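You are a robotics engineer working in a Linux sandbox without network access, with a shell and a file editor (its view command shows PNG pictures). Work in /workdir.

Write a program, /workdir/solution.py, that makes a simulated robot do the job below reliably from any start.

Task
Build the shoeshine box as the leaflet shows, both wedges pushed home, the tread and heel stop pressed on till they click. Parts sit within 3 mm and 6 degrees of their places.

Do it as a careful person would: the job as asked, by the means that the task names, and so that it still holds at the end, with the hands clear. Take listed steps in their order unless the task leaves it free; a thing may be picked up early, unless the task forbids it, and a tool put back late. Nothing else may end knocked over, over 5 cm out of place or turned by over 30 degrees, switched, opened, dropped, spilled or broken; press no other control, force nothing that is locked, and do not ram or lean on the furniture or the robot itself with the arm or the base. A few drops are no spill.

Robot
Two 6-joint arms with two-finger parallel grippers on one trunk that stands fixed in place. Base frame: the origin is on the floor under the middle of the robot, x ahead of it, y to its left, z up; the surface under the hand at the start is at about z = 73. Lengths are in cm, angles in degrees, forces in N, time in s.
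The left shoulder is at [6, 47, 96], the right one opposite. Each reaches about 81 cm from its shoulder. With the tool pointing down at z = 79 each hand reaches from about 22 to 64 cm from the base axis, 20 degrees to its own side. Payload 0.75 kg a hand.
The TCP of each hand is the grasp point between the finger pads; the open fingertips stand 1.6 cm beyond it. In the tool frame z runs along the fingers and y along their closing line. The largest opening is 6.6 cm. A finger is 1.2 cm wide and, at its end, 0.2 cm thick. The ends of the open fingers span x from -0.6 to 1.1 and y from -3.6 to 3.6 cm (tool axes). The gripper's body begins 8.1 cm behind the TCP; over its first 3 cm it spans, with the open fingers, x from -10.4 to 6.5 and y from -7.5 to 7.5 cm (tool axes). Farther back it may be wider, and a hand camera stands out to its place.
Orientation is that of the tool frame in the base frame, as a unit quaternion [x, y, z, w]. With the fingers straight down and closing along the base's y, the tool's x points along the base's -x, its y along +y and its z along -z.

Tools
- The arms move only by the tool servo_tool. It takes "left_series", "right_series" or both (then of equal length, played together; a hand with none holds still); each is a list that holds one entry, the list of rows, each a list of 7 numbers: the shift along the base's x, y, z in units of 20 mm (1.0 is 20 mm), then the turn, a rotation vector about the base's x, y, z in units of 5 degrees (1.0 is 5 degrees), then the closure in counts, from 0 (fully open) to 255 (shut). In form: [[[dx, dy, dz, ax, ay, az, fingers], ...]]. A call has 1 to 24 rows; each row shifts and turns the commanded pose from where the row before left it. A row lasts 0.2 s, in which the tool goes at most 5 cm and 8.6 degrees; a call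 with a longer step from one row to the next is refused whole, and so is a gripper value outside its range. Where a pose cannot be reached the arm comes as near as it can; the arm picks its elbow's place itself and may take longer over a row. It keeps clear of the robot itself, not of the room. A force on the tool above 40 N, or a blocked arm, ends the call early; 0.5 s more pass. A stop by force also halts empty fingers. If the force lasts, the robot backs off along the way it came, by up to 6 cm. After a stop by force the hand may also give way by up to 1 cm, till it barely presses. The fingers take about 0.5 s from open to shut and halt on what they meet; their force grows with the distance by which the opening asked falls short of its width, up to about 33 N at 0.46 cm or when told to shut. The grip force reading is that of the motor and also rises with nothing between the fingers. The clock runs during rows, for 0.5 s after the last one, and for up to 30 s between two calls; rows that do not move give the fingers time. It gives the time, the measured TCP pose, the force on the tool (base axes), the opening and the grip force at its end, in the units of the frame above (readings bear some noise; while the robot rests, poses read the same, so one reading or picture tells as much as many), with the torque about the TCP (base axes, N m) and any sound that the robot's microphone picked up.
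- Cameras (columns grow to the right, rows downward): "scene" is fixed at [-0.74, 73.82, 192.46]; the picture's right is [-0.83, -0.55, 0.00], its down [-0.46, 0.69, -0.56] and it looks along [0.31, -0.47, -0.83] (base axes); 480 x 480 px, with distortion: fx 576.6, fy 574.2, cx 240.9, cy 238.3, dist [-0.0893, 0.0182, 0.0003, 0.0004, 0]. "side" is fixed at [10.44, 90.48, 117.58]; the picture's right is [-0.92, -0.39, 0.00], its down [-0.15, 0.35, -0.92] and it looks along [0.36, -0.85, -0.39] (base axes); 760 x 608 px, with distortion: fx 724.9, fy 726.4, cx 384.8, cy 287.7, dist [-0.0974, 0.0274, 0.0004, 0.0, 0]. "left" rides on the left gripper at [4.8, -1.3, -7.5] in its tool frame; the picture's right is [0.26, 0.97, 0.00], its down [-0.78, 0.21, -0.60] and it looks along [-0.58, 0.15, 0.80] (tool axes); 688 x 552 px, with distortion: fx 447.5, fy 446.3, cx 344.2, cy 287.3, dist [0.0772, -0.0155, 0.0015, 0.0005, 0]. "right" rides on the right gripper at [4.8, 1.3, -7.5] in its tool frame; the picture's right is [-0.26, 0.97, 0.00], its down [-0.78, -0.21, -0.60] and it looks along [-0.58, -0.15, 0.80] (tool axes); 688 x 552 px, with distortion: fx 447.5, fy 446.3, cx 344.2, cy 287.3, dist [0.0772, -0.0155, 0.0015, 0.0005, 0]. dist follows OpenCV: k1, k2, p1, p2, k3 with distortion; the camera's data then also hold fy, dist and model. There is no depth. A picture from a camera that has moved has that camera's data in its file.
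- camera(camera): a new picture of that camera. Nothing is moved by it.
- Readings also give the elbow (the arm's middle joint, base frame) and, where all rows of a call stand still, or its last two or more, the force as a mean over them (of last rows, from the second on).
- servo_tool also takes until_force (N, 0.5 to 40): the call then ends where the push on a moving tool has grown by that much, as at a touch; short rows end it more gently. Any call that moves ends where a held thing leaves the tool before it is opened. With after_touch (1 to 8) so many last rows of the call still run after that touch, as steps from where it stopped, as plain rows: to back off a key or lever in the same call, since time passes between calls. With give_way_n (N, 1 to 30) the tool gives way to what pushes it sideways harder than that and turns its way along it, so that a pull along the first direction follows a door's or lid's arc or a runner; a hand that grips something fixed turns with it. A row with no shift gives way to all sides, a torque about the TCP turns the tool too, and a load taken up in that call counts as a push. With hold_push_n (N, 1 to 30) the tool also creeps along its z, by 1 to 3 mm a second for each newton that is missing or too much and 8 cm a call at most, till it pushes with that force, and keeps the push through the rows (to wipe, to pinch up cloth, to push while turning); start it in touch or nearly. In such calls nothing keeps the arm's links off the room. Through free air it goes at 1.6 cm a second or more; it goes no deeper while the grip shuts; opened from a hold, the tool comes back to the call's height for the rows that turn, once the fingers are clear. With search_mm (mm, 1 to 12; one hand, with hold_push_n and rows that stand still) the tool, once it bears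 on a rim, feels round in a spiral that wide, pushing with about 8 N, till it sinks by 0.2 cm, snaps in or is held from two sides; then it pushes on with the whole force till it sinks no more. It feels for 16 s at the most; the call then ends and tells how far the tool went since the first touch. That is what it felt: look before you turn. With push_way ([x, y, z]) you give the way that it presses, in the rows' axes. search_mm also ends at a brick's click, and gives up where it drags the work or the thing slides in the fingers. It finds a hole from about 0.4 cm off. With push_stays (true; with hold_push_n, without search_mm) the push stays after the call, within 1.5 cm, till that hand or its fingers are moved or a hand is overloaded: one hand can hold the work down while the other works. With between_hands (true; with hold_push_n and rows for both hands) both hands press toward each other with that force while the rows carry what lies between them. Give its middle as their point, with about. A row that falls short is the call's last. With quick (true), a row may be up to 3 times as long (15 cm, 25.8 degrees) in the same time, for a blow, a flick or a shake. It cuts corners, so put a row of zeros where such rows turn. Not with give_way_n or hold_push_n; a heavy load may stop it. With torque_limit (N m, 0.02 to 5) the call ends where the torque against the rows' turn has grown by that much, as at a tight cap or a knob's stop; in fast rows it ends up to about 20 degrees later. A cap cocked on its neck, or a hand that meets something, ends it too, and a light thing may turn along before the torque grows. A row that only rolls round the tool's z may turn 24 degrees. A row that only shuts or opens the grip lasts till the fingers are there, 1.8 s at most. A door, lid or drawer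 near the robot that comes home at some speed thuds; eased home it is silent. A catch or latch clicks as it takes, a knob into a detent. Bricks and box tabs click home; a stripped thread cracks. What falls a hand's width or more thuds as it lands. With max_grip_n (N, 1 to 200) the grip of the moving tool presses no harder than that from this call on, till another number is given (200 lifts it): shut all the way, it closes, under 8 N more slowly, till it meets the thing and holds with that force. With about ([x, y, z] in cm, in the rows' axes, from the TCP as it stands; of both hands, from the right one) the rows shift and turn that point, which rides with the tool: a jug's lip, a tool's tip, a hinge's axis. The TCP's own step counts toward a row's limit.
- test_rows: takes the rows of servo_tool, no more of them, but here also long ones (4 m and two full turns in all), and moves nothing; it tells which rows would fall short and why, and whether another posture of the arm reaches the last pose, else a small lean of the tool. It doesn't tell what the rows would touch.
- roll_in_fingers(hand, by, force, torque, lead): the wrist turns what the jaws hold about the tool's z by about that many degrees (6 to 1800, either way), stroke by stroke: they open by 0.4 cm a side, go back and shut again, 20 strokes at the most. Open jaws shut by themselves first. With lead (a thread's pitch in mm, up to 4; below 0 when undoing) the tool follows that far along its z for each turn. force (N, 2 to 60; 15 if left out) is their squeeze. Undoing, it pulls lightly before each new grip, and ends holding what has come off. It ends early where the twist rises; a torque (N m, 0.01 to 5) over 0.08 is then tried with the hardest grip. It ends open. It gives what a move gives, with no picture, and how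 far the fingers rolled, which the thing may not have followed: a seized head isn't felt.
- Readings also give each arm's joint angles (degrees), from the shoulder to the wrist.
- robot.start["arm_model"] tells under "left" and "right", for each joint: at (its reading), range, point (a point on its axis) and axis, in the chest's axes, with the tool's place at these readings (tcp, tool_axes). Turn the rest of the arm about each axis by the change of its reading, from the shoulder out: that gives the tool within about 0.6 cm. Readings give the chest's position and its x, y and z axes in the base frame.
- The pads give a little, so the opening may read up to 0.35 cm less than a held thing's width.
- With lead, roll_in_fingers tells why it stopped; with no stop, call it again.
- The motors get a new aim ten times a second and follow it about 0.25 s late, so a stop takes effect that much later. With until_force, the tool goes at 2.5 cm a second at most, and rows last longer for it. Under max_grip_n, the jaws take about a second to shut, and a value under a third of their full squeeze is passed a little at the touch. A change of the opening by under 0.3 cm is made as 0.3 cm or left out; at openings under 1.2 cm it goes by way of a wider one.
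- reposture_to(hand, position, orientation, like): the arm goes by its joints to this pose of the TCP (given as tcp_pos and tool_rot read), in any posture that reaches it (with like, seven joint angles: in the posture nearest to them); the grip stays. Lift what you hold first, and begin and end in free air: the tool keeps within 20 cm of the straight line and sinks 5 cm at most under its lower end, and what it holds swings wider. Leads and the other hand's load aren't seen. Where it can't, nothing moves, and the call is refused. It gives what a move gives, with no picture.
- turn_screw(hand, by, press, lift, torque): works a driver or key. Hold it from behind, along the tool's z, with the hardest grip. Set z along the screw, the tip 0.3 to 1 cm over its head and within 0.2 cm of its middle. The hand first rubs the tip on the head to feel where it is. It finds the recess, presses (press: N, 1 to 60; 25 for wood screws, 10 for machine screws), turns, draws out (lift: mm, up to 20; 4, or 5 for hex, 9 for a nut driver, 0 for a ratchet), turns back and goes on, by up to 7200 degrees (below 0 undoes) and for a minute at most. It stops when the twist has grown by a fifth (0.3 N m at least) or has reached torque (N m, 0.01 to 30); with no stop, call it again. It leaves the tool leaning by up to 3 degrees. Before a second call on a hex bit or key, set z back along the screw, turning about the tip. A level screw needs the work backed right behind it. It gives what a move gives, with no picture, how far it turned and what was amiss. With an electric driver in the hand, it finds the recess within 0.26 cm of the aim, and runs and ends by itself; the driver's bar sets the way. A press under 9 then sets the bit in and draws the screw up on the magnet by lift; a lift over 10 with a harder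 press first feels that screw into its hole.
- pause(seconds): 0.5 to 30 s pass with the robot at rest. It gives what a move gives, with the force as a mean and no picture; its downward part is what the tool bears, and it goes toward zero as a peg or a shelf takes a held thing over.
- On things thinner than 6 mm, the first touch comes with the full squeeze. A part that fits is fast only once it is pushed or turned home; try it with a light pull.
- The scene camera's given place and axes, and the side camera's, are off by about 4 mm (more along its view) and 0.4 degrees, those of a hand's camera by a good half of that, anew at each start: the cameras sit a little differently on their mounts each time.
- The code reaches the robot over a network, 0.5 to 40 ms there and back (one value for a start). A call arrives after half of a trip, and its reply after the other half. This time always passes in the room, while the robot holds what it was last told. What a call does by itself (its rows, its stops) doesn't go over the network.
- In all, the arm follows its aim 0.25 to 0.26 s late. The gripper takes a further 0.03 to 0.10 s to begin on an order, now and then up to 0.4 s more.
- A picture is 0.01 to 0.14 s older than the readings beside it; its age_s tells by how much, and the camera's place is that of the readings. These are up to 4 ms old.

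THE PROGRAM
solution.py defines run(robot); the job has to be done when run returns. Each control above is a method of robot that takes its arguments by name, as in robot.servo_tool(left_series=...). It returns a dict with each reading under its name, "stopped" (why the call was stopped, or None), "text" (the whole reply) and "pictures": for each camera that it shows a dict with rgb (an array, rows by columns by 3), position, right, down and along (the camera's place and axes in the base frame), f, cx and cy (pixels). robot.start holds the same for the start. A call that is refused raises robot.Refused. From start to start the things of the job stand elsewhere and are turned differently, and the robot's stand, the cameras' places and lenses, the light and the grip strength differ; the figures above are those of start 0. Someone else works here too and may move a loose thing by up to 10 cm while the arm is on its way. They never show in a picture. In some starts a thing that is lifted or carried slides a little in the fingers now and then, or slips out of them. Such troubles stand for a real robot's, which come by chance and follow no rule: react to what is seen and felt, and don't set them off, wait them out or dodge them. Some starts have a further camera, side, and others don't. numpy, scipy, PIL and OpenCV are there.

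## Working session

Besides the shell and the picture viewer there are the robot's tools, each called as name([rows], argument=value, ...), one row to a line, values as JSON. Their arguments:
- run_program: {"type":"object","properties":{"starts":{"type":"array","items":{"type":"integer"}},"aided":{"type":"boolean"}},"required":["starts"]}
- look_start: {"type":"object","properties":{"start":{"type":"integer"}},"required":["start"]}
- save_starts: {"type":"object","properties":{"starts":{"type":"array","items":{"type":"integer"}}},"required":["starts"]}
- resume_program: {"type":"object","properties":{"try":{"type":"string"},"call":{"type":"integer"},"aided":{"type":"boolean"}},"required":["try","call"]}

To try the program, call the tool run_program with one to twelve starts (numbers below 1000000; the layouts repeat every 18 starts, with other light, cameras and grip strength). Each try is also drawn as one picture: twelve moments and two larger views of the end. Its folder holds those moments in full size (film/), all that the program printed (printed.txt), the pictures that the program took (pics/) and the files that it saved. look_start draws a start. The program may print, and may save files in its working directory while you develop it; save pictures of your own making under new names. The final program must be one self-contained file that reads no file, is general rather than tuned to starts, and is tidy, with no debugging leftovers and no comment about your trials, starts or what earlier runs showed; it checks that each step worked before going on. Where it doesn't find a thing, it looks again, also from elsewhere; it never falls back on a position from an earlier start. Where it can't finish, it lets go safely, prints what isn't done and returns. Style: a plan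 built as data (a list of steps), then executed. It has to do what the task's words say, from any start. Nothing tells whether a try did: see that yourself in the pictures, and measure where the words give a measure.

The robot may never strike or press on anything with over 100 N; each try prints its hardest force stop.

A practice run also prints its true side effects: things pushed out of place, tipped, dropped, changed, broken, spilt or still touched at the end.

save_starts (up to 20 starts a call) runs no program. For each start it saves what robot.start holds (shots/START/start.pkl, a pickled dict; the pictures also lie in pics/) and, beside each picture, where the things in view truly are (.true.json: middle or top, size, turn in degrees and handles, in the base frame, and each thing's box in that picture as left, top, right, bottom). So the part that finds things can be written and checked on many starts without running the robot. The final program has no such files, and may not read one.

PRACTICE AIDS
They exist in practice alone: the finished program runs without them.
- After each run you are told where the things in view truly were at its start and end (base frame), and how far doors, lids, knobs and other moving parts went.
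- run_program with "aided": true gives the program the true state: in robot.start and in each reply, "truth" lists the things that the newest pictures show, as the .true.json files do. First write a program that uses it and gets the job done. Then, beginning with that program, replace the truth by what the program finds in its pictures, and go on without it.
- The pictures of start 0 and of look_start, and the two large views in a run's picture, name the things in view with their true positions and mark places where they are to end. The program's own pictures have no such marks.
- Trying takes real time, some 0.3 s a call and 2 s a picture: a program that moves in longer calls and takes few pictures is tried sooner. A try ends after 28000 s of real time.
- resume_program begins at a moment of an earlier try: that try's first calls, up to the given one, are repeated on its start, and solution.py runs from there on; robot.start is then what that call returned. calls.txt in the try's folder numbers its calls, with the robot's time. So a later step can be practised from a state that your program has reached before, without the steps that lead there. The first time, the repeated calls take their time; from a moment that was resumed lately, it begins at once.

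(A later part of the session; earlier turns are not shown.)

View /workdir/runs/036_start152/film.png

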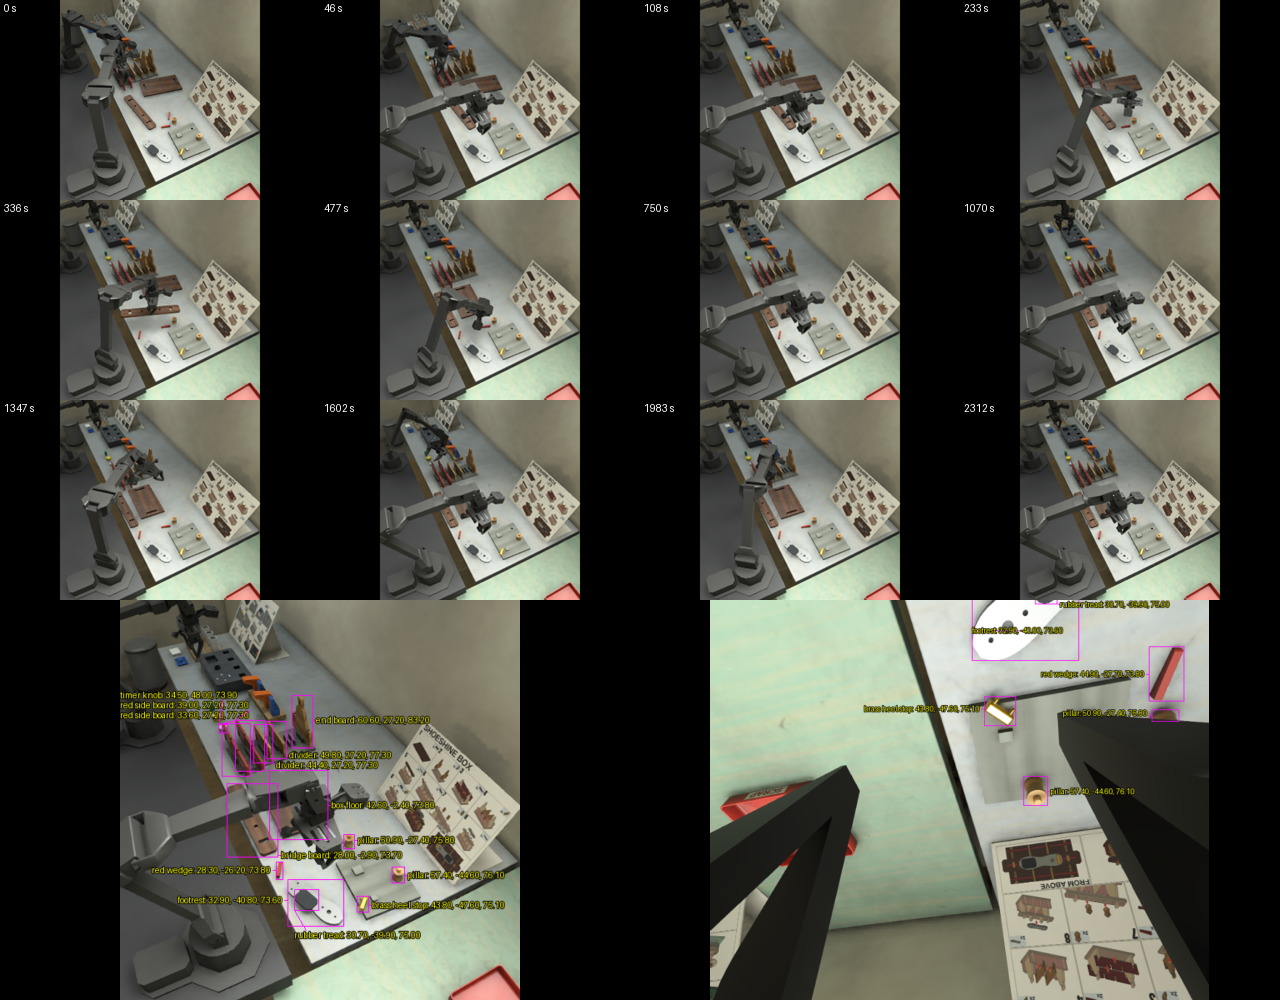

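```bash
cd /workdir && cat src/30_motion.py
```

```text
# ---------------------------------------------------------------- driving the soft arms

SAG = np.array([(0.05, -0.36, 0.04, 0, -0.05, 0), (0, 1.74, 0.85, 2.3, 1.8, 0)])
FRICTION = np.array([(0.08, 0.07, 0.31, 0.08, 0.12, 0.08), (0, 0.84, 0.14, 0, 0, 0)])
STIFFNESS = np.array([1.25, 6.8, 8.0, 1.05, 2.0, 0.5])
WIDEST = 6.6
ROW_UNITS = np.array([2, 2, 2, 5, 5, 5])


class Arm:
    """What is known of one arm: its readings, the pose it was last told, and what it holds."""

    def __init__(self, side, calibration):
        self.side, self.calibration, self.nominal = side, calibration, Linkage(side)
        self.q = self.opening = self.aim = self.held = self.grasp = self.grip = self.squeezed = None
        self.closure, self.trim, self.adrift, self.tries = 0, np.zeros(6), True, 0

    @property
    def linkage(self):
        return self.calibration[self.side]

    @property
    def tool(self):
        return self.linkage.forward(self.q)

    @property
    def slipped(self):
        return self.opening < max(self.squeezed - 0.7, self.squeezed / 2)

    @property
    def hold(self):
        """The grasp with which the part is truly held."""
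        return replace(self.grip, pose=inverse(self.grasp))

    def solve(self, tool):
        return self.linkage.solve(tool)

    def read(self, reply):
        rotation = Rotation.from_quat(reply[self.side + "_tool_rot"]).as_matrix()
        self.q = self.nominal.solve(frame(rotation, reply[self.side + "_tcp_pos"]))
        joints = np.delete(reply[self.side + "_joint angles"], 2)
        if not np.abs(self.q - joints).max() < 0.3:
            self.q = joints
        self.opening = reply[self.side + "_opening"]
        if self.held:
            self.held.pose = self.tool @ self.grasp

    def aim_for(self, q, way=0.0):
        """The pose to ask for, so that joints that are going this way (-1 to 1 each) come to read q."""
        load = -self.nominal.twists(q, carry(self.nominal.forward(q), -12 * Z))[2]
        lag = SAG[0] + SAG[1] * load - way * (FRICTION[0] + FRICTION[1] * np.abs(load)) + self.trim
        return self.nominal.forward(q - lag)

    def aim_to_push(self, tool, force):
        """The pose to ask for, so that the fingertips push with a force while the tool stands in a pose."""
        q = self.solve(tool)
        torques = np.degrees(self.linkage.twists(q, carry(tool, TIP * Z))[:3]).T @ force / 100
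        return self.aim_for(q + torques / STIFFNESS, np.clip((self.solve(shifted(tool, unit(force))) - q) / 0.4, -1, 1))

    def aims_along(self, path, dwell):
        """Aims for a path of joint angles that make up for sag and friction, and then rest on its end."""
        way, aims = np.zeros(6), []
        for step, q in zip(np.diff(np.vstack([self.q, path]), axis=0), path):
            way = np.clip(way + step / 0.2, -1, 1)
            aims.append(self.aim_for(q, way))
        return aims + aims[-1:] * dwell + [self.aim_for(path[-1])]

    def rows_to(self, aims):
        rows = []
        for aim in aims:
            for pose in between(self.aim, aim, 4.8, 8.3):
                rows.append([*(twist_to(self.aim, pose) / ROW_UNITS).tolist(), self.closure])
                self.aim = pose
        return rows


class Rig:
    """The robot's controls, with the readings kept up to date."""

    def __init__(self, robot):
        self.robot = robot
        self.calibration = {side: Linkage(side) for side in SIDES}
        self.arms = {side: Arm(side, self.calibration) for side in SIDES}
        self.reply, self.snaps = robot.start, 0
        for arm in self.arms.values():
            arm.read(robot.start)
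            arm.aim = arm.aim_for(arm.q)

    def other(self, arm):
        return next(a for a in self.arms.values() if a is not arm)

    def call(self, control, **arguments):
        try:
            self.reply = getattr(self.robot, control)(**arguments)
        except self.robot.Refused as refusal:
            raise Trouble(f"{control} was refused: {refusal}") from refusal
        for arm in self.arms.values():
            arm.read(self.reply)
        self.snaps += str(self.reply.get("heard")).count("snap")
        note("  heard", self.reply["heard"]) if self.reply.get("heard") else None
        return self.reply

    def picture(self, arm):
        picture = self.robot.camera(camera=arm.side)["pictures"][arm.side]
        return View(arm.side, picture, {a.side: (a.q, a.opening) for a in self.arms.values()}, self.calibration)

    def play(self, aims, **options):
        """Sends each arm through its aims. Returns why it was cut short, if it was."""
        series = {arm: arm.rows_to(poses) for arm, poses in aims.items()}
        count = max(map(len, series.values()))
        for arm, rows in series.items():
            rows += [[0] * 6 + [arm.closure]] * (count - len(rows))
        for first in range(0, count, 24):
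            reply = self.call("servo_tool", **{f"{arm.side}_series": [rows[first:first + 24]]
                                               for arm, rows in series.items()}, **options)
            short = reply["stopped"] or next((key for key in reply if "out of reach" in key), None)
            if short:
                for arm in series:
                    arm.aim, arm.adrift = arm.nominal.forward(arm.q), True
                return short
        return None

    def anchor(self, arm):
        """Makes the pose that the arm was last told known exactly."""
        aim = arm.aim_for(arm.q)
        self.call("reposture_to", hand=arm.side, position=aim[:3, 3].tolist(),
                  orientation=Rotation.from_matrix(aim[:3, :3]).as_quat().tolist())
        arm.aim, arm.adrift = aim, False

    def follow(self, arm, path, dwell=0):
        """Goes along a path of joint angles on which nothing should stop the arm."""
        short = self.play({arm: arm.aims_along(path, dwell)})
        if short:
            raise Trouble(f"the {arm.side} arm stopped: {short}")

    def line(self, arm, goal, step=1.0, start=None):
        """Joint angles along the straight way of the tool to a goal."""
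        path = arm.solve(between(arm.tool if start is None else start, goal, step, 3 * step))
        if np.isnan(path).any():
            raise Trouble(f"the {arm.side} arm is too short")
        return path

    def slide(self, arm, goal, step=1.0):
        self.follow(arm, self.line(arm, goal, step), dwell=2)

    def settle(self, arm, goal, point=None, within=(0.1, 0.1, 0.15), step=1.0, tries=5):
        """Slides to a goal in free air, and corrects till a point that rides with the tool is where it should be."""
        local, trim = np.zeros(3) if point is None else carry(inverse(arm.tool), point), arm.trim
        misses = [0]
        for _ in range(tries):
            self.slide(arm, goal, step)
            misses.append(apart(arm.tool, goal)[0])
            if min(misses[-2:]) > 0.85 or self.reply[arm.side + "_wrist_force"][2] > 18:
                arm.trim = trim
                self.slide(arm, arm.tool)
                raise Trouble(f"something is in the way of the {arm.side} hand")
            arm.trim = arm.trim + 0.45 * np.clip(arm.q - arm.solve(goal), -1, 1)
            if (np.abs(carry(arm.tool, local) - carry(goal, local)) < within).all():
                return

    def grip(self, arm, opening):
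        closure = int(np.clip(round(255 * (1 - opening / WIDEST)), 0, 255))
        if closure != arm.closure:
            arm.closure = closure
            self.play({arm: [arm.aim] * 2})
```

```bash
cd /workdir && awk '$2>520 && $2<760' runs/036_start152/calls.txt | cut -c1-200 | head -120; ls runs/036_start152/pics | wc -l; cat /tmp/t2.py; cat dev/clean.py
```

```text
192 520.2 s servo_tool
193 521.9 s servo_tool
194 523.2 s servo_tool
195 524.2 s servo_tool
196 526.5 s servo_tool
197 532.2 s servo_tool
198 536.3 s servo_tool
199 537.5 s servo_tool
200 537.5 s camera
201 542.9 s servo_tool
202 545.2 s servo_tool
203 545.2 s camera
204 550.6 s servo_tool
205 551.3 s servo_tool
206 551.3 s camera
207 557.6 s servo_tool
208 563.3 s servo_tool
209 564.2 s servo_tool
210 564.2 s camera
211 569.6 s servo_tool
212 572.6 s servo_tool
213 572.6 s camera
214 578.0 s servo_tool
215 579.1 s servo_tool
216 579.1 s camera
217 584.8 s servo_tool
218 586.1 s servo_tool
219 586.1 s camera
220 587.2 s servo_tool
221 588.7 s servo_tool
222 590.1 s servo_tool
223 592.0 s servo_tool
224 593.3 s servo_tool
225 594.7 s servo_tool
226 596.2 s servo_tool
227 597.5 s servo_tool
228 598.7 s servo_tool
229 600.5 s servo_tool
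230 602.6 s servo_tool
231 609.6 s servo_tool
232 614.9 s servo_tool
233 617.4 s servo_tool
234 617.4 s camera
235 623.1 s servo_tool
236 623.1 s camera
237 628.5 s servo_tool
238 630.9 s servo_tool
239 630.9 s camera
240 634.5 s servo_tool
241 635.8 s servo_tool
242 637.1 s servo_tool
243 638.4 s servo_tool
244 639.7 s servo_tool
245 641.5 s servo_tool
246 642.8 s servo_tool
247 642.8 s camera
248 642.8 s camera
249 648.9 s servo_tool
250 651.6 s servo_tool
251 651.6 s camera
252 657.1 s servo_tool
253 661.2 s servo_tool
254 661.2 s camera
255 666.6 s servo_tool
256 672.0 s servo_tool
257 672.7 s servo_tool
258 672.7 s camera
259 674.4 s servo_tool
260 675.7 s servo_tool
261 677.4 s servo_tool
262 681.8 s servo_tool
263 683.9 s servo_tool
264 690.2 s servo_tool
265 693.5 s servo_tool
266 698.9 s servo_tool
267 701.0 s servo_tool
268 703.6 s servo_tool
269 703.6 s camera
270 709.0 s servo_tool
271 710.9 s servo_tool
272 710.9 s camera
273 713.3 s servo_tool
274 713.3 s camera
275 716.6 s servo_tool
276 716.7 s camera
277 719.2 s servo_tool
278 719.2 s camera
279 722.0 s servo_tool
280 722.0 s camera
281 727.4 s servo_tool
282 729.8 s servo_tool
283 729.8 s camera
284 734.6 s servo_tool
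285 734.6 s camera
286 738.3 s servo_tool
287 738.3 s camera
288 742.8 s servo_tool
289 742.8 s camera
290 746.0 s servo_tool
291 746.0 s camera
292 750.2 s servo_tool
582
import glob,os,sys,json
import numpy as np
run=sys.argv[1]
fs=sorted((int(os.path.basename(f).split('_')[0]),f) for f in glob.glob(f'/workdir/runs/{run}/pics/*.json'))
out=[]
for n,f in fs:
    if n==0: continue
    j=json.load(open(f)); p=np.array(j['position']); a=np.array(j['along'])
    hit=p+a*(74-p[2])/min(a[2],-0.2)
    out.append('%d%s(%d,%d|%d)'%(n,os.path.basename(f).split('_')[1][0],hit[0],hit[1],p[2]))
a,b=int(sys.argv[2]),int(sys.argv[3])
print(len(out)); print(' '.join(out[a:b]))
exec(open('/workdir/dev/lab.py').read())
import json
def pic(run,n):
    f=glob.glob(f'/workdir/runs/{run}/pics/{n:03d}_[lr]*.json')[0]; j=json.load(open(f)); side=os.path.basename(f)[:-5].split('_')[1]
    j['rgb']=cv2.imread(f[:-5]+'.png')[...,::-1].copy(); return side,j
def mount_of(run,side):
    s=1 if side=='right' else -1
    R=Rotation.from_matrix(np.c_[[-0.2588*s,0.9659,0],[-0.775,-0.2077*s,-0.597],[-0.5767,-0.1545*s,0.8022]]).as_matrix()
    return frame(R,(4.8,1.3*s,-7.5))
def view_of(run,n,cal,other=None):
    side,j=pic(run,n); axes=Rotation.from_matrix(np.c_[j['right'],j['down'],j['along']]).as_matrix()
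    q=Linkage(side).solve(frame(axes,j['position'])@inverse(mount_of(run,side)))
    readings={h:((q,6.6) if h==side else (PARK if other is None else other,6.6)) for h in SIDES}
    return View(side,j,readings,cal)
def numbers(run): return sorted(int(os.path.basename(f).split('_')[0]) for f in glob.glob(f'/workdir/runs/{run}/pics/*.json') if not os.path.basename(f).startswith('000'))
def surveyed(run):
    shop=ck('032_start130',56); shop.rig.reply={'clock':5}
    shop.rig.calibration.update({h:Linkage(h) for h in SIDES}); shop.scene.things=[]; shop.scene.shunned=[]
    shop.understand([view_of(run,n,shop.rig.calibration) for n in numbers(run)[:22]])
    return shop
```

```bash
cd /workdir && cat src/50_workshop.py
```

```text
# ---------------------------------------------------------------- hands and eyes together

SURVEY = np.array([
    (-25, 5, 95, 10, 110, -30), (25, -15, 120, -45, 65, -105), (45, 0, 115, -60, 65, -110), (60, 5, 100, -45, 45, -110),
    (45, 10, 85, -25, 65, -130), (55, 30, 55, -30, 75, -125), (10, 5, 90, 10, 110, 0), (55, 35, 50, 20, 105, 50),
    (35, 30, 50, 30, 90, 100), (0, -30, 125, 35, 80, 75), (0, 0, 100, 40, 65, 70)], float)
LIFT, STANDOFF, ABOVE_ALL, REACH_UP_THERE = 4.5, 9.0, 107.0, 46.0
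FLAT_KINDS = (FLOOR, BRIDGE, TRAY, FOOTREST)
SMALL_KINDS = (TREAD, PILLAR, WEDGE, HEEL)
PART_KINDS = (BRIDGE, FOOTREST, SIDE, DIVIDER, END, *SMALL_KINDS)
SQUASH = {TREAD: 1.5, PILLAR: 0.75}


class Workshop:
    """The robot with what it knows of the table, and its basic skills."""

    def __init__(self, robot):
        self.rig, self.scene = Rig(robot), Scene()
        self.arms = list(self.rig.arms.values())
        self.lens, self.table, self.site, self.reserved, self.rack_drawn = {}, None, None, [], False

    @property
    def chance(self):
        return np.random.default_rng(int(self.rig.reply["clock"]))

    @property
    def box(self):
        return [thing for thing in self.scene.things if thing.seat is not None]

    def built(self, *kinds):
        return [thing for thing in self.box if thing.kind in kinds]

    def loose(self, *kinds):
        return [thing for thing in self.scene.of(*(kinds or PART_KINDS)) if thing.seat is None]

    def needed(self, kind):
        if not self.loose(kind):
            raise Trouble(f"the {kind.name} is not found")
        return self.loose(kind)

    def go(self, arm, goal, dwell=0, elbow_room=1.5):
        """Goes to joint angles if there is a free way, and says whether there was one."""
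        other = self.rig.other(arm)
        free = np.isfinite(goal).all() and ball_gap(bulk(arm, goal), bulk(other, other.q)) > elbow_room
        path = route(self.scene, arm, goal, other) if free else None
        if path is not None:
            self.rig.follow(arm, path, dwell)
            if arm.adrift:
                self.rig.anchor(arm)
        return path is not None

    def move(self, arm, goal, elbow_room):
        """Goes to joint angles, after sending the other arm away if that is near or in the way, and free to go."""
        other = self.rig.other(arm)
        free = not (other.held and other.held.seat is not None)
        if self.go(arm, goal, 1, elbow_room if free else 1.0):
            return
        if not (free and self.go(other, PARK) and self.go(arm, goal, 1)):
            raise Trouble(f"the {arm.side} arm finds no way")

    @contextmanager
    def shunning(self, tool):
        """Marks a tool pose as one to avoid, if trouble comes of it."""
        try:
            yield
        except Trouble:
            if not any(arm.held and arm.slipped for arm in self.arms):
                self.scene.shunned.append(tool)
            raise

    def travel(self, arm, tool, elbow_room=7.0):
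        with self.shunning(tool):
            self.move(arm, arm.solve(tool), elbow_room)

    def park(self, arm):
        if np.abs(arm.q - PARK).max() > 8:
            self.move(arm, PARK, 1.0)

    def picture(self, arm):
        self.lens[arm.side] = self.rig.picture(arm)
        return self.lens[arm.side]

    def first_survey(self):
        """Looks over the table from high up, calibrates the arms on what is seen, and finds the kit."""
        rig, views = self.rig, []
        for arm in self.arms:
            outward = (arm.tool[:3, 3] - arm.linkage.shoulder) * (1, 1, 0)
            inward = -unit(outward) * max(np.linalg.norm(outward) - REACH_UP_THERE, 0)
            rig.slide(arm, shifted(arm.tool, inward + (ABOVE_ALL - arm.tool[2, 3]) * Z), 2)
            rig.follow(arm, stepped(arm, [arm.q, PARK]))
            rig.anchor(arm)
        for arm in self.arms:
            for q in SURVEY:
                rig.follow(arm, stepped(arm, [arm.q, q]), dwell=2)
                views.append(self.picture(arm))
            rig.follow(arm, stepped(arm, [arm.q, PARK]))
        self.understand(views)

    def understand(self, views):
        calibration, pairs = self.rig.calibration, matched_spots(views)
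        calibration.update(calibrate_by_texture(views, pairs))
        for view in views:
            view.calibrate(calibration)
        self.table, known = Table(views), []
        for body in [stocked_rack(), *(lying_ways(kind)[0] for kind in FLAT_KINDS)]:
            for thing, level in zip(find(views, self.table, [body], known) or [], body):
                known.append(Thing(thing.kind, at(*thing.pose[:2, 3], level.pose[2, 3], heading(thing.pose))))
        if len(known) < 8:
            raise Trouble("the kit is not found")
        for width in (12, 6):
            groups = [Group([thing], lying(0.25, 1.0, 0.02, 0.05)) for thing in known if thing.kind.colour]
            fit(views, groups, known, width, width / 12, calibration, most=80)
            for view in views:
                view.calibrate(calibration)
        self.scene.things = known
        self.table.find_rim(views, known)
        self.find_missing(views)
        self.scene.surroundings = Surroundings(views, pairs, self.scene.things, self.table)

    def find_missing(self, views):
        for kind in dict.fromkeys(FLAT_KINDS + PART_KINDS):
            for _ in range(kind.count - len(self.scene.of(kind))):
                found = find(views, self.table, lying_ways(kind), self.scene.things, kind in PART_KINDS)
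                self.scene.things += found or []

    def find_again(self, views, thing, trusted=True):
        """Finds a loose thing in the views and says whether it did. A small one that is not trusted lies elsewhere."""
        kind = thing.kind
        hint, wrong = ([thing], []) if trusted or kind not in SMALL_KINDS else (None, [thing])
        found = find(views, self.table, lying_ways(kind), self.scene.but(thing), kind in PART_KINDS, hint, wrong)
        if found:
            pose = min(found[0].pose @ kind.twins, key=lambda pose: apart(pose, thing.pose)[1])
            sunk = TABLE - carry(pose, kind.hull)[:, 2].min()
            thing.pose = shifted(pose, max(sunk, 0) * Z)
        return bool(found)

    def find_box(self, views):
        """Finds the box as a whole. Parts that are no longer in it count as loose again."""
        box = self.box
        found = find(views, self.table, [box], self.scene.but(*box), hint=box)
        for thing, there in zip(box, found or ()):
            thing.pose = there.pose
        groups = [Group([thing], lying(0.08, 0.5, 0.06, 0.4)) for thing in box]
        fit([copy.copy(view) for view in views], groups, self.scene.things, 6, 0.7, most=80)
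        note("   stock", [(g.things[0].kind.name, round(float(g.support), 2), int(g.seen)) for g in groups])
        for thing, group in zip(box, groups):
            if thing.kind is not FLOOR and group.support < 0.35 and group.seen > 60:
                thing.seat, thing.home = None, False
        if len(self.box) == 1 and np.greater(apart(self.box[0].pose, self.site), (2, 6)).any():
            self.box[0].seat = None

    def take_stock(self, missing):
        """Looks over the whole table again with the hands that are free, and finds anew whatever has moved."""
        views, dropped = [], []
        for arm in self.arms:
            if arm.held and arm.slipped:
                part, arm.held = arm.held, None
                if part.seat is None:
                    part.pose = at(*part.middle[:2], 0, heading(part.pose)) @ part.kind.resting(np.eye(3))
                    dropped.append(part)
        for arm in self.arms:
            arm.trim = np.zeros(6)
            self.park(arm)
        for arm in self.arms:
            if not arm.held:
                self.rig.grip(arm, WIDEST)
                views += [self.picture(arm) for q in self.chance.normal(SURVEY, 2.5) if self.go(arm, q, 2)]
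                self.park(arm)
        if self.box:
            self.find_box(views)
        resting = self.scene.but(*self.box, *self.scene.of(RACK), *(arm.held for arm in self.arms))
        for thing in sorted(resting, key=lambda thing: (thing is missing or thing in dropped, -thing.kind.reach)):
            if thing in dropped or in_plain_view(views, thing, self.scene.things):
                self.find_again(views, thing, thing is not missing)
        self.find_missing(views)

    def look(self, arm, targets, point, count, views=(), distances=(18, 24, 30), spared=()):
        """Adds pictures from those places that tell most about the targets near a point.

        Room is spared for postures that the other arm is about to take.
        """
        other, views = self.rig.other(arm), list(views)
        if not count:
            return views
        obstacle = np.vstack([bulk(other, q) for q in (other.q, *spared) if np.isfinite(q).all()])
        postures, costs = vantages(self.scene, arm, obstacle, point, distances)
        some = self.chance.permutation(len(costs))[:45]
        postures, costs = postures[some], costs[some]

        def told(view):
            return np.array([telling(view, thing, self.scene.things, point) for thing in targets])

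        gains = np.array([told(self.lens[arm.side].imagined(
            {arm.side: (q, WIDEST), other.side: (other.q, other.opening)}, self.rig.calibration)) for q in postures])
        known, wanted = np.eye(6) * 25 + sum(map(told, views)), len(views) + count
        for _ in range(min(len(costs), count + 4)):
            doubts = np.trace(np.linalg.inv(known + gains), axis1=-1, axis2=-2)
            best = np.argmin(np.log(doubts).mean(1) + 0.12 * costs)
            costs[best] = np.inf
            if self.go(arm, postures[best], 2):
                self.rig.grip(arm, WIDEST)
                views.append(self.picture(arm))
                known = known + gains[best]
            if len(views) == wanted:
                break
        return views

    def inspect(self, thing, slack=1.5):
        """Looks closely at a loose thing, which may be off by the slack, and learns exactly how it lies.

        If it is not there, the hand looks from farther off, and then closely again where it is.
        """
        for _ in range(3):
            arm = min((a for a in self.arms if not a.held),
                      key=lambda a: np.linalg.norm(a.linkage.shoulder - thing.middle))
            self.park(self.rig.other(arm))
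            before, wide = thing.middle, slack > 2
            distances = np.array([18, 24, 30]) + wide * (6 + 0.6 * thing.kind.reach)
            views = self.look(arm, [thing], before, 4 if slack > 9 else 3, distances=distances)
            if len(views) > 1 and self.find_again(views, thing):
                if np.linalg.norm(thing.middle - before) < min(slack, 4):
                    return
                slack = 1.5
            elif slack > 9:
                break
            else:
                slack = 10
        raise Trouble(f"the {thing.kind.name} is not where it was", thing)

    def measure(self, views, groups, width=12):
        """Fits the groups to the views. What is held is taken to ride with its hand from view to view."""
        for view in views:
            view.calibrate(self.rig.calibration)
            view.drift = {arm.held: view.arms[arm.side].tool @ inverse(arm.tool) for arm in self.arms if arm.held}
        note() if not (before := [group.things[0].pose for group in groups]) else None
        fit(views, groups, self.scene.things, width)
        for arm in self.arms:
            if arm.held:
                arm.grasp = inverse(arm.tool) @ arm.held.pose
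        note("  fit", len(views), *["| %s %d %d %.2f %s" % (g.things[0].kind.name, len(g.things), g.seen, g.support, twist_to(p, g.things[0].pose)) for g, p in zip(groups, before)])

    def in_hand(self, arm, shift=0.2, swing=2.5):
        """How a held part may sit otherwise than thought: least along the jaws, and swung most about them."""
        short = np.clip(5 / arm.held.kind.reach, 0.7, 1.6)
        return Group([arm.held], spread(arm.tool, (shift, 0.05, shift), short * swing * np.array([0.5, 1, 0.5])),
                     carry(arm.tool, PAD))

    def has_moved(self, views, group, wide):
        """If the views bear out badly how a group stands, searches a wide spread for a clearly better pose."""
        things, before = group.things, [thing.pose for thing in group.things]
        best = least = (max(group.support + 0.15, 0.6 if len(views) > 1 else 0.75), frame())
        for motion in scan(views, replace(group, spread=wide), self.scene.things) if group.support < 0.65 else ():
            for thing, pose in zip(things, before):
                thing.pose = motion @ pose
            trial = replace(group)
            fit([copy.copy(view) for view in views], [trial], self.scene.things)
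            best = max(best, (trial.support, things[0].pose @ inverse(before[0])), key=lambda pair: pair[0])
        for thing, pose in zip(things, before):
            thing.pose = best[1] @ pose
        note("  SLID", things[0].kind.name, group.support, best[0], twist_to(before[0], things[0].pose)) if best is not least else None
        return best is not least

    def has_slid(self, arm, views, support):
        """Says whether a held part has slid or swung in the fingers, and learns how it sits then."""
        far = min(0.4 * arm.held.kind.reach, 2)
        slid = self.has_moved(views, replace(self.in_hand(arm, 0.1, 1.2), support=support),
                              spread(arm.tool, (far, 0.04, far), (1, 20, 1)))
        arm.grasp = inverse(arm.tool) @ arm.held.pose
        return slid

    def reach_for(self, arm, thing, grasp):
        """Closes the fingers on a thing, after a last look from just above it."""
        above = backed(thing.pose @ grasp.pose, rise=grasp.rise)
        if not self.scene.room(arm, arm.solve(above), arm.opening, self.scene.things) > 0.5:
            self.rig.grip(arm, grasp.opening)
        self.travel(arm, above)
        self.close_on(arm, thing, grasp)

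    def close_on(self, arm, thing, grasp):
        rig, before = self.rig, thing.pose
        group = Group([thing], lying(0.08, 3 / thing.kind.reach, 0.06, 2 / thing.kind.reach))
        self.measure([self.picture(arm)], [group])
        if group.support < 0.3 and group.seen > 15:
            thing.pose = before
            raise Trouble(f"the {thing.kind.name} is not where it was")
        rig.grip(arm, grasp.opening)
        goal = thing.pose @ grasp.pose
        with self.shunning(goal):
            rig.settle(arm, backed(goal, 2.8, grasp.rise), within=(0.12, 0.12, 0.3))
            rig.settle(arm, backed(goal, 0.5, grasp.rise), within=(0.12, 0.12, 0.2), step=0.7, tries=3)
            rig.settle(arm, goal, within=(0.15, 0.15, 0.1), step=0.4, tries=2)
            note("  at grasp", twist_to(goal, arm.tool))
            rig.grip(arm, 0)
            note("  closed", arm.opening, grasp.width, twist_to(goal, arm.tool))
            arm.grip, arm.squeezed = grasp, arm.opening
            if not -SQUASH.get(thing.kind, 0.45) < arm.opening - grasp.width < 0.25:
                self.let_go(arm)
                raise Trouble(f"the fingers missed the {thing.kind.name}")
        miss = inverse(arm.tool) @ goal
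        squared = frame(spin(spin_of(miss[:3, :3]) * Y), miss[:3, 3] * (1, 0, 1))
        arm.held, arm.grasp, arm.tries = thing, squared @ inverse(grasp.pose), 0

    def take(self, arm, thing, grasp):
        self.reach_for(arm, thing, grasp)
        self.rig.slide(arm, shifted(arm.tool, 1.0 * Z), 0.35)
        self.rig.slide(arm, shifted(arm.tool, (LIFT - 1) * Z), 0.8)
        self.check_grip(arm)

    def hand_over(self, giver, pose, grasp):
        """Holds a part out in a pose, and has the other hand take it with a grasp."""
        rig, part, taker, straight = self.rig, giver.held, self.rig.other(giver), replace(grasp, rise=0.0)
        self.travel(giver, pose @ inverse(giver.grasp))
        self.check_grip(giver)
        views = self.look(taker, [part], carry(part.pose, grasp.pose[:3, 3]), 3, [self.picture(giver)])
        held = self.in_hand(giver)
        self.measure(views, [held])
        if self.has_slid(giver, views, held.support):
            self.measure(views, [self.in_hand(giver, 0.1, 1.2)])
        goal = part.pose @ grasp.pose
        with self.shunning(goal):
            if not self.go(taker, taker.solve(backed(goal, STANDOFF, 0)), 1, 0.5):
                raise Trouble(f"the {taker.side} arm finds no way")
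        rig.slide(taker, backed(goal, rise=0), 0.8)
        self.close_on(taker, part, straight)
        giver.held, taker.grip = None, grasp
        rig.grip(giver, giver.grip.opening)
        rig.slide(giver, backed(giver.tool, STANDOFF, 0), 0.8)
        self.park(giver)

    def check_grip(self, arm):
        if arm.slipped:
            raise Trouble(f"the {arm.held.kind.name} slipped out of the {arm.side} hand")

    def let_go(self, arm):
        arm.held = None
        self.rig.grip(arm, arm.grip.opening)
        self.rig.slide(arm, backed(arm.tool, rise=arm.grip.rise), 0.8)

    def set_down(self, arm, pose):
        part = arm.held
        self.travel(arm, shifted(pose, 3 * Z) @ inverse(arm.grasp))
        self.check_grip(arm)
        views, held = [self.picture(arm)], self.in_hand(arm, 0.1, 2)
        self.measure(views, [held])
        if self.has_slid(arm, views, held.support) and np.isinf(
                hold_costs(self.scene, arm, [arm.hold], pose[None], [], self.scene.but(part))).all():
            raise Trouble(f"the {part.kind.name} has slid too far in the fingers to be put down there")
        goal = pose @ inverse(arm.grasp)
        with self.shunning(goal):
            self.rig.settle(arm, shifted(goal, 0.6 * Z), within=(0.2, 0.2, 0.15))
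            self.rig.slide(arm, shifted(goal, -0.05 * Z), 0.25)
        part.pose = pose
        self.let_go(arm)
```

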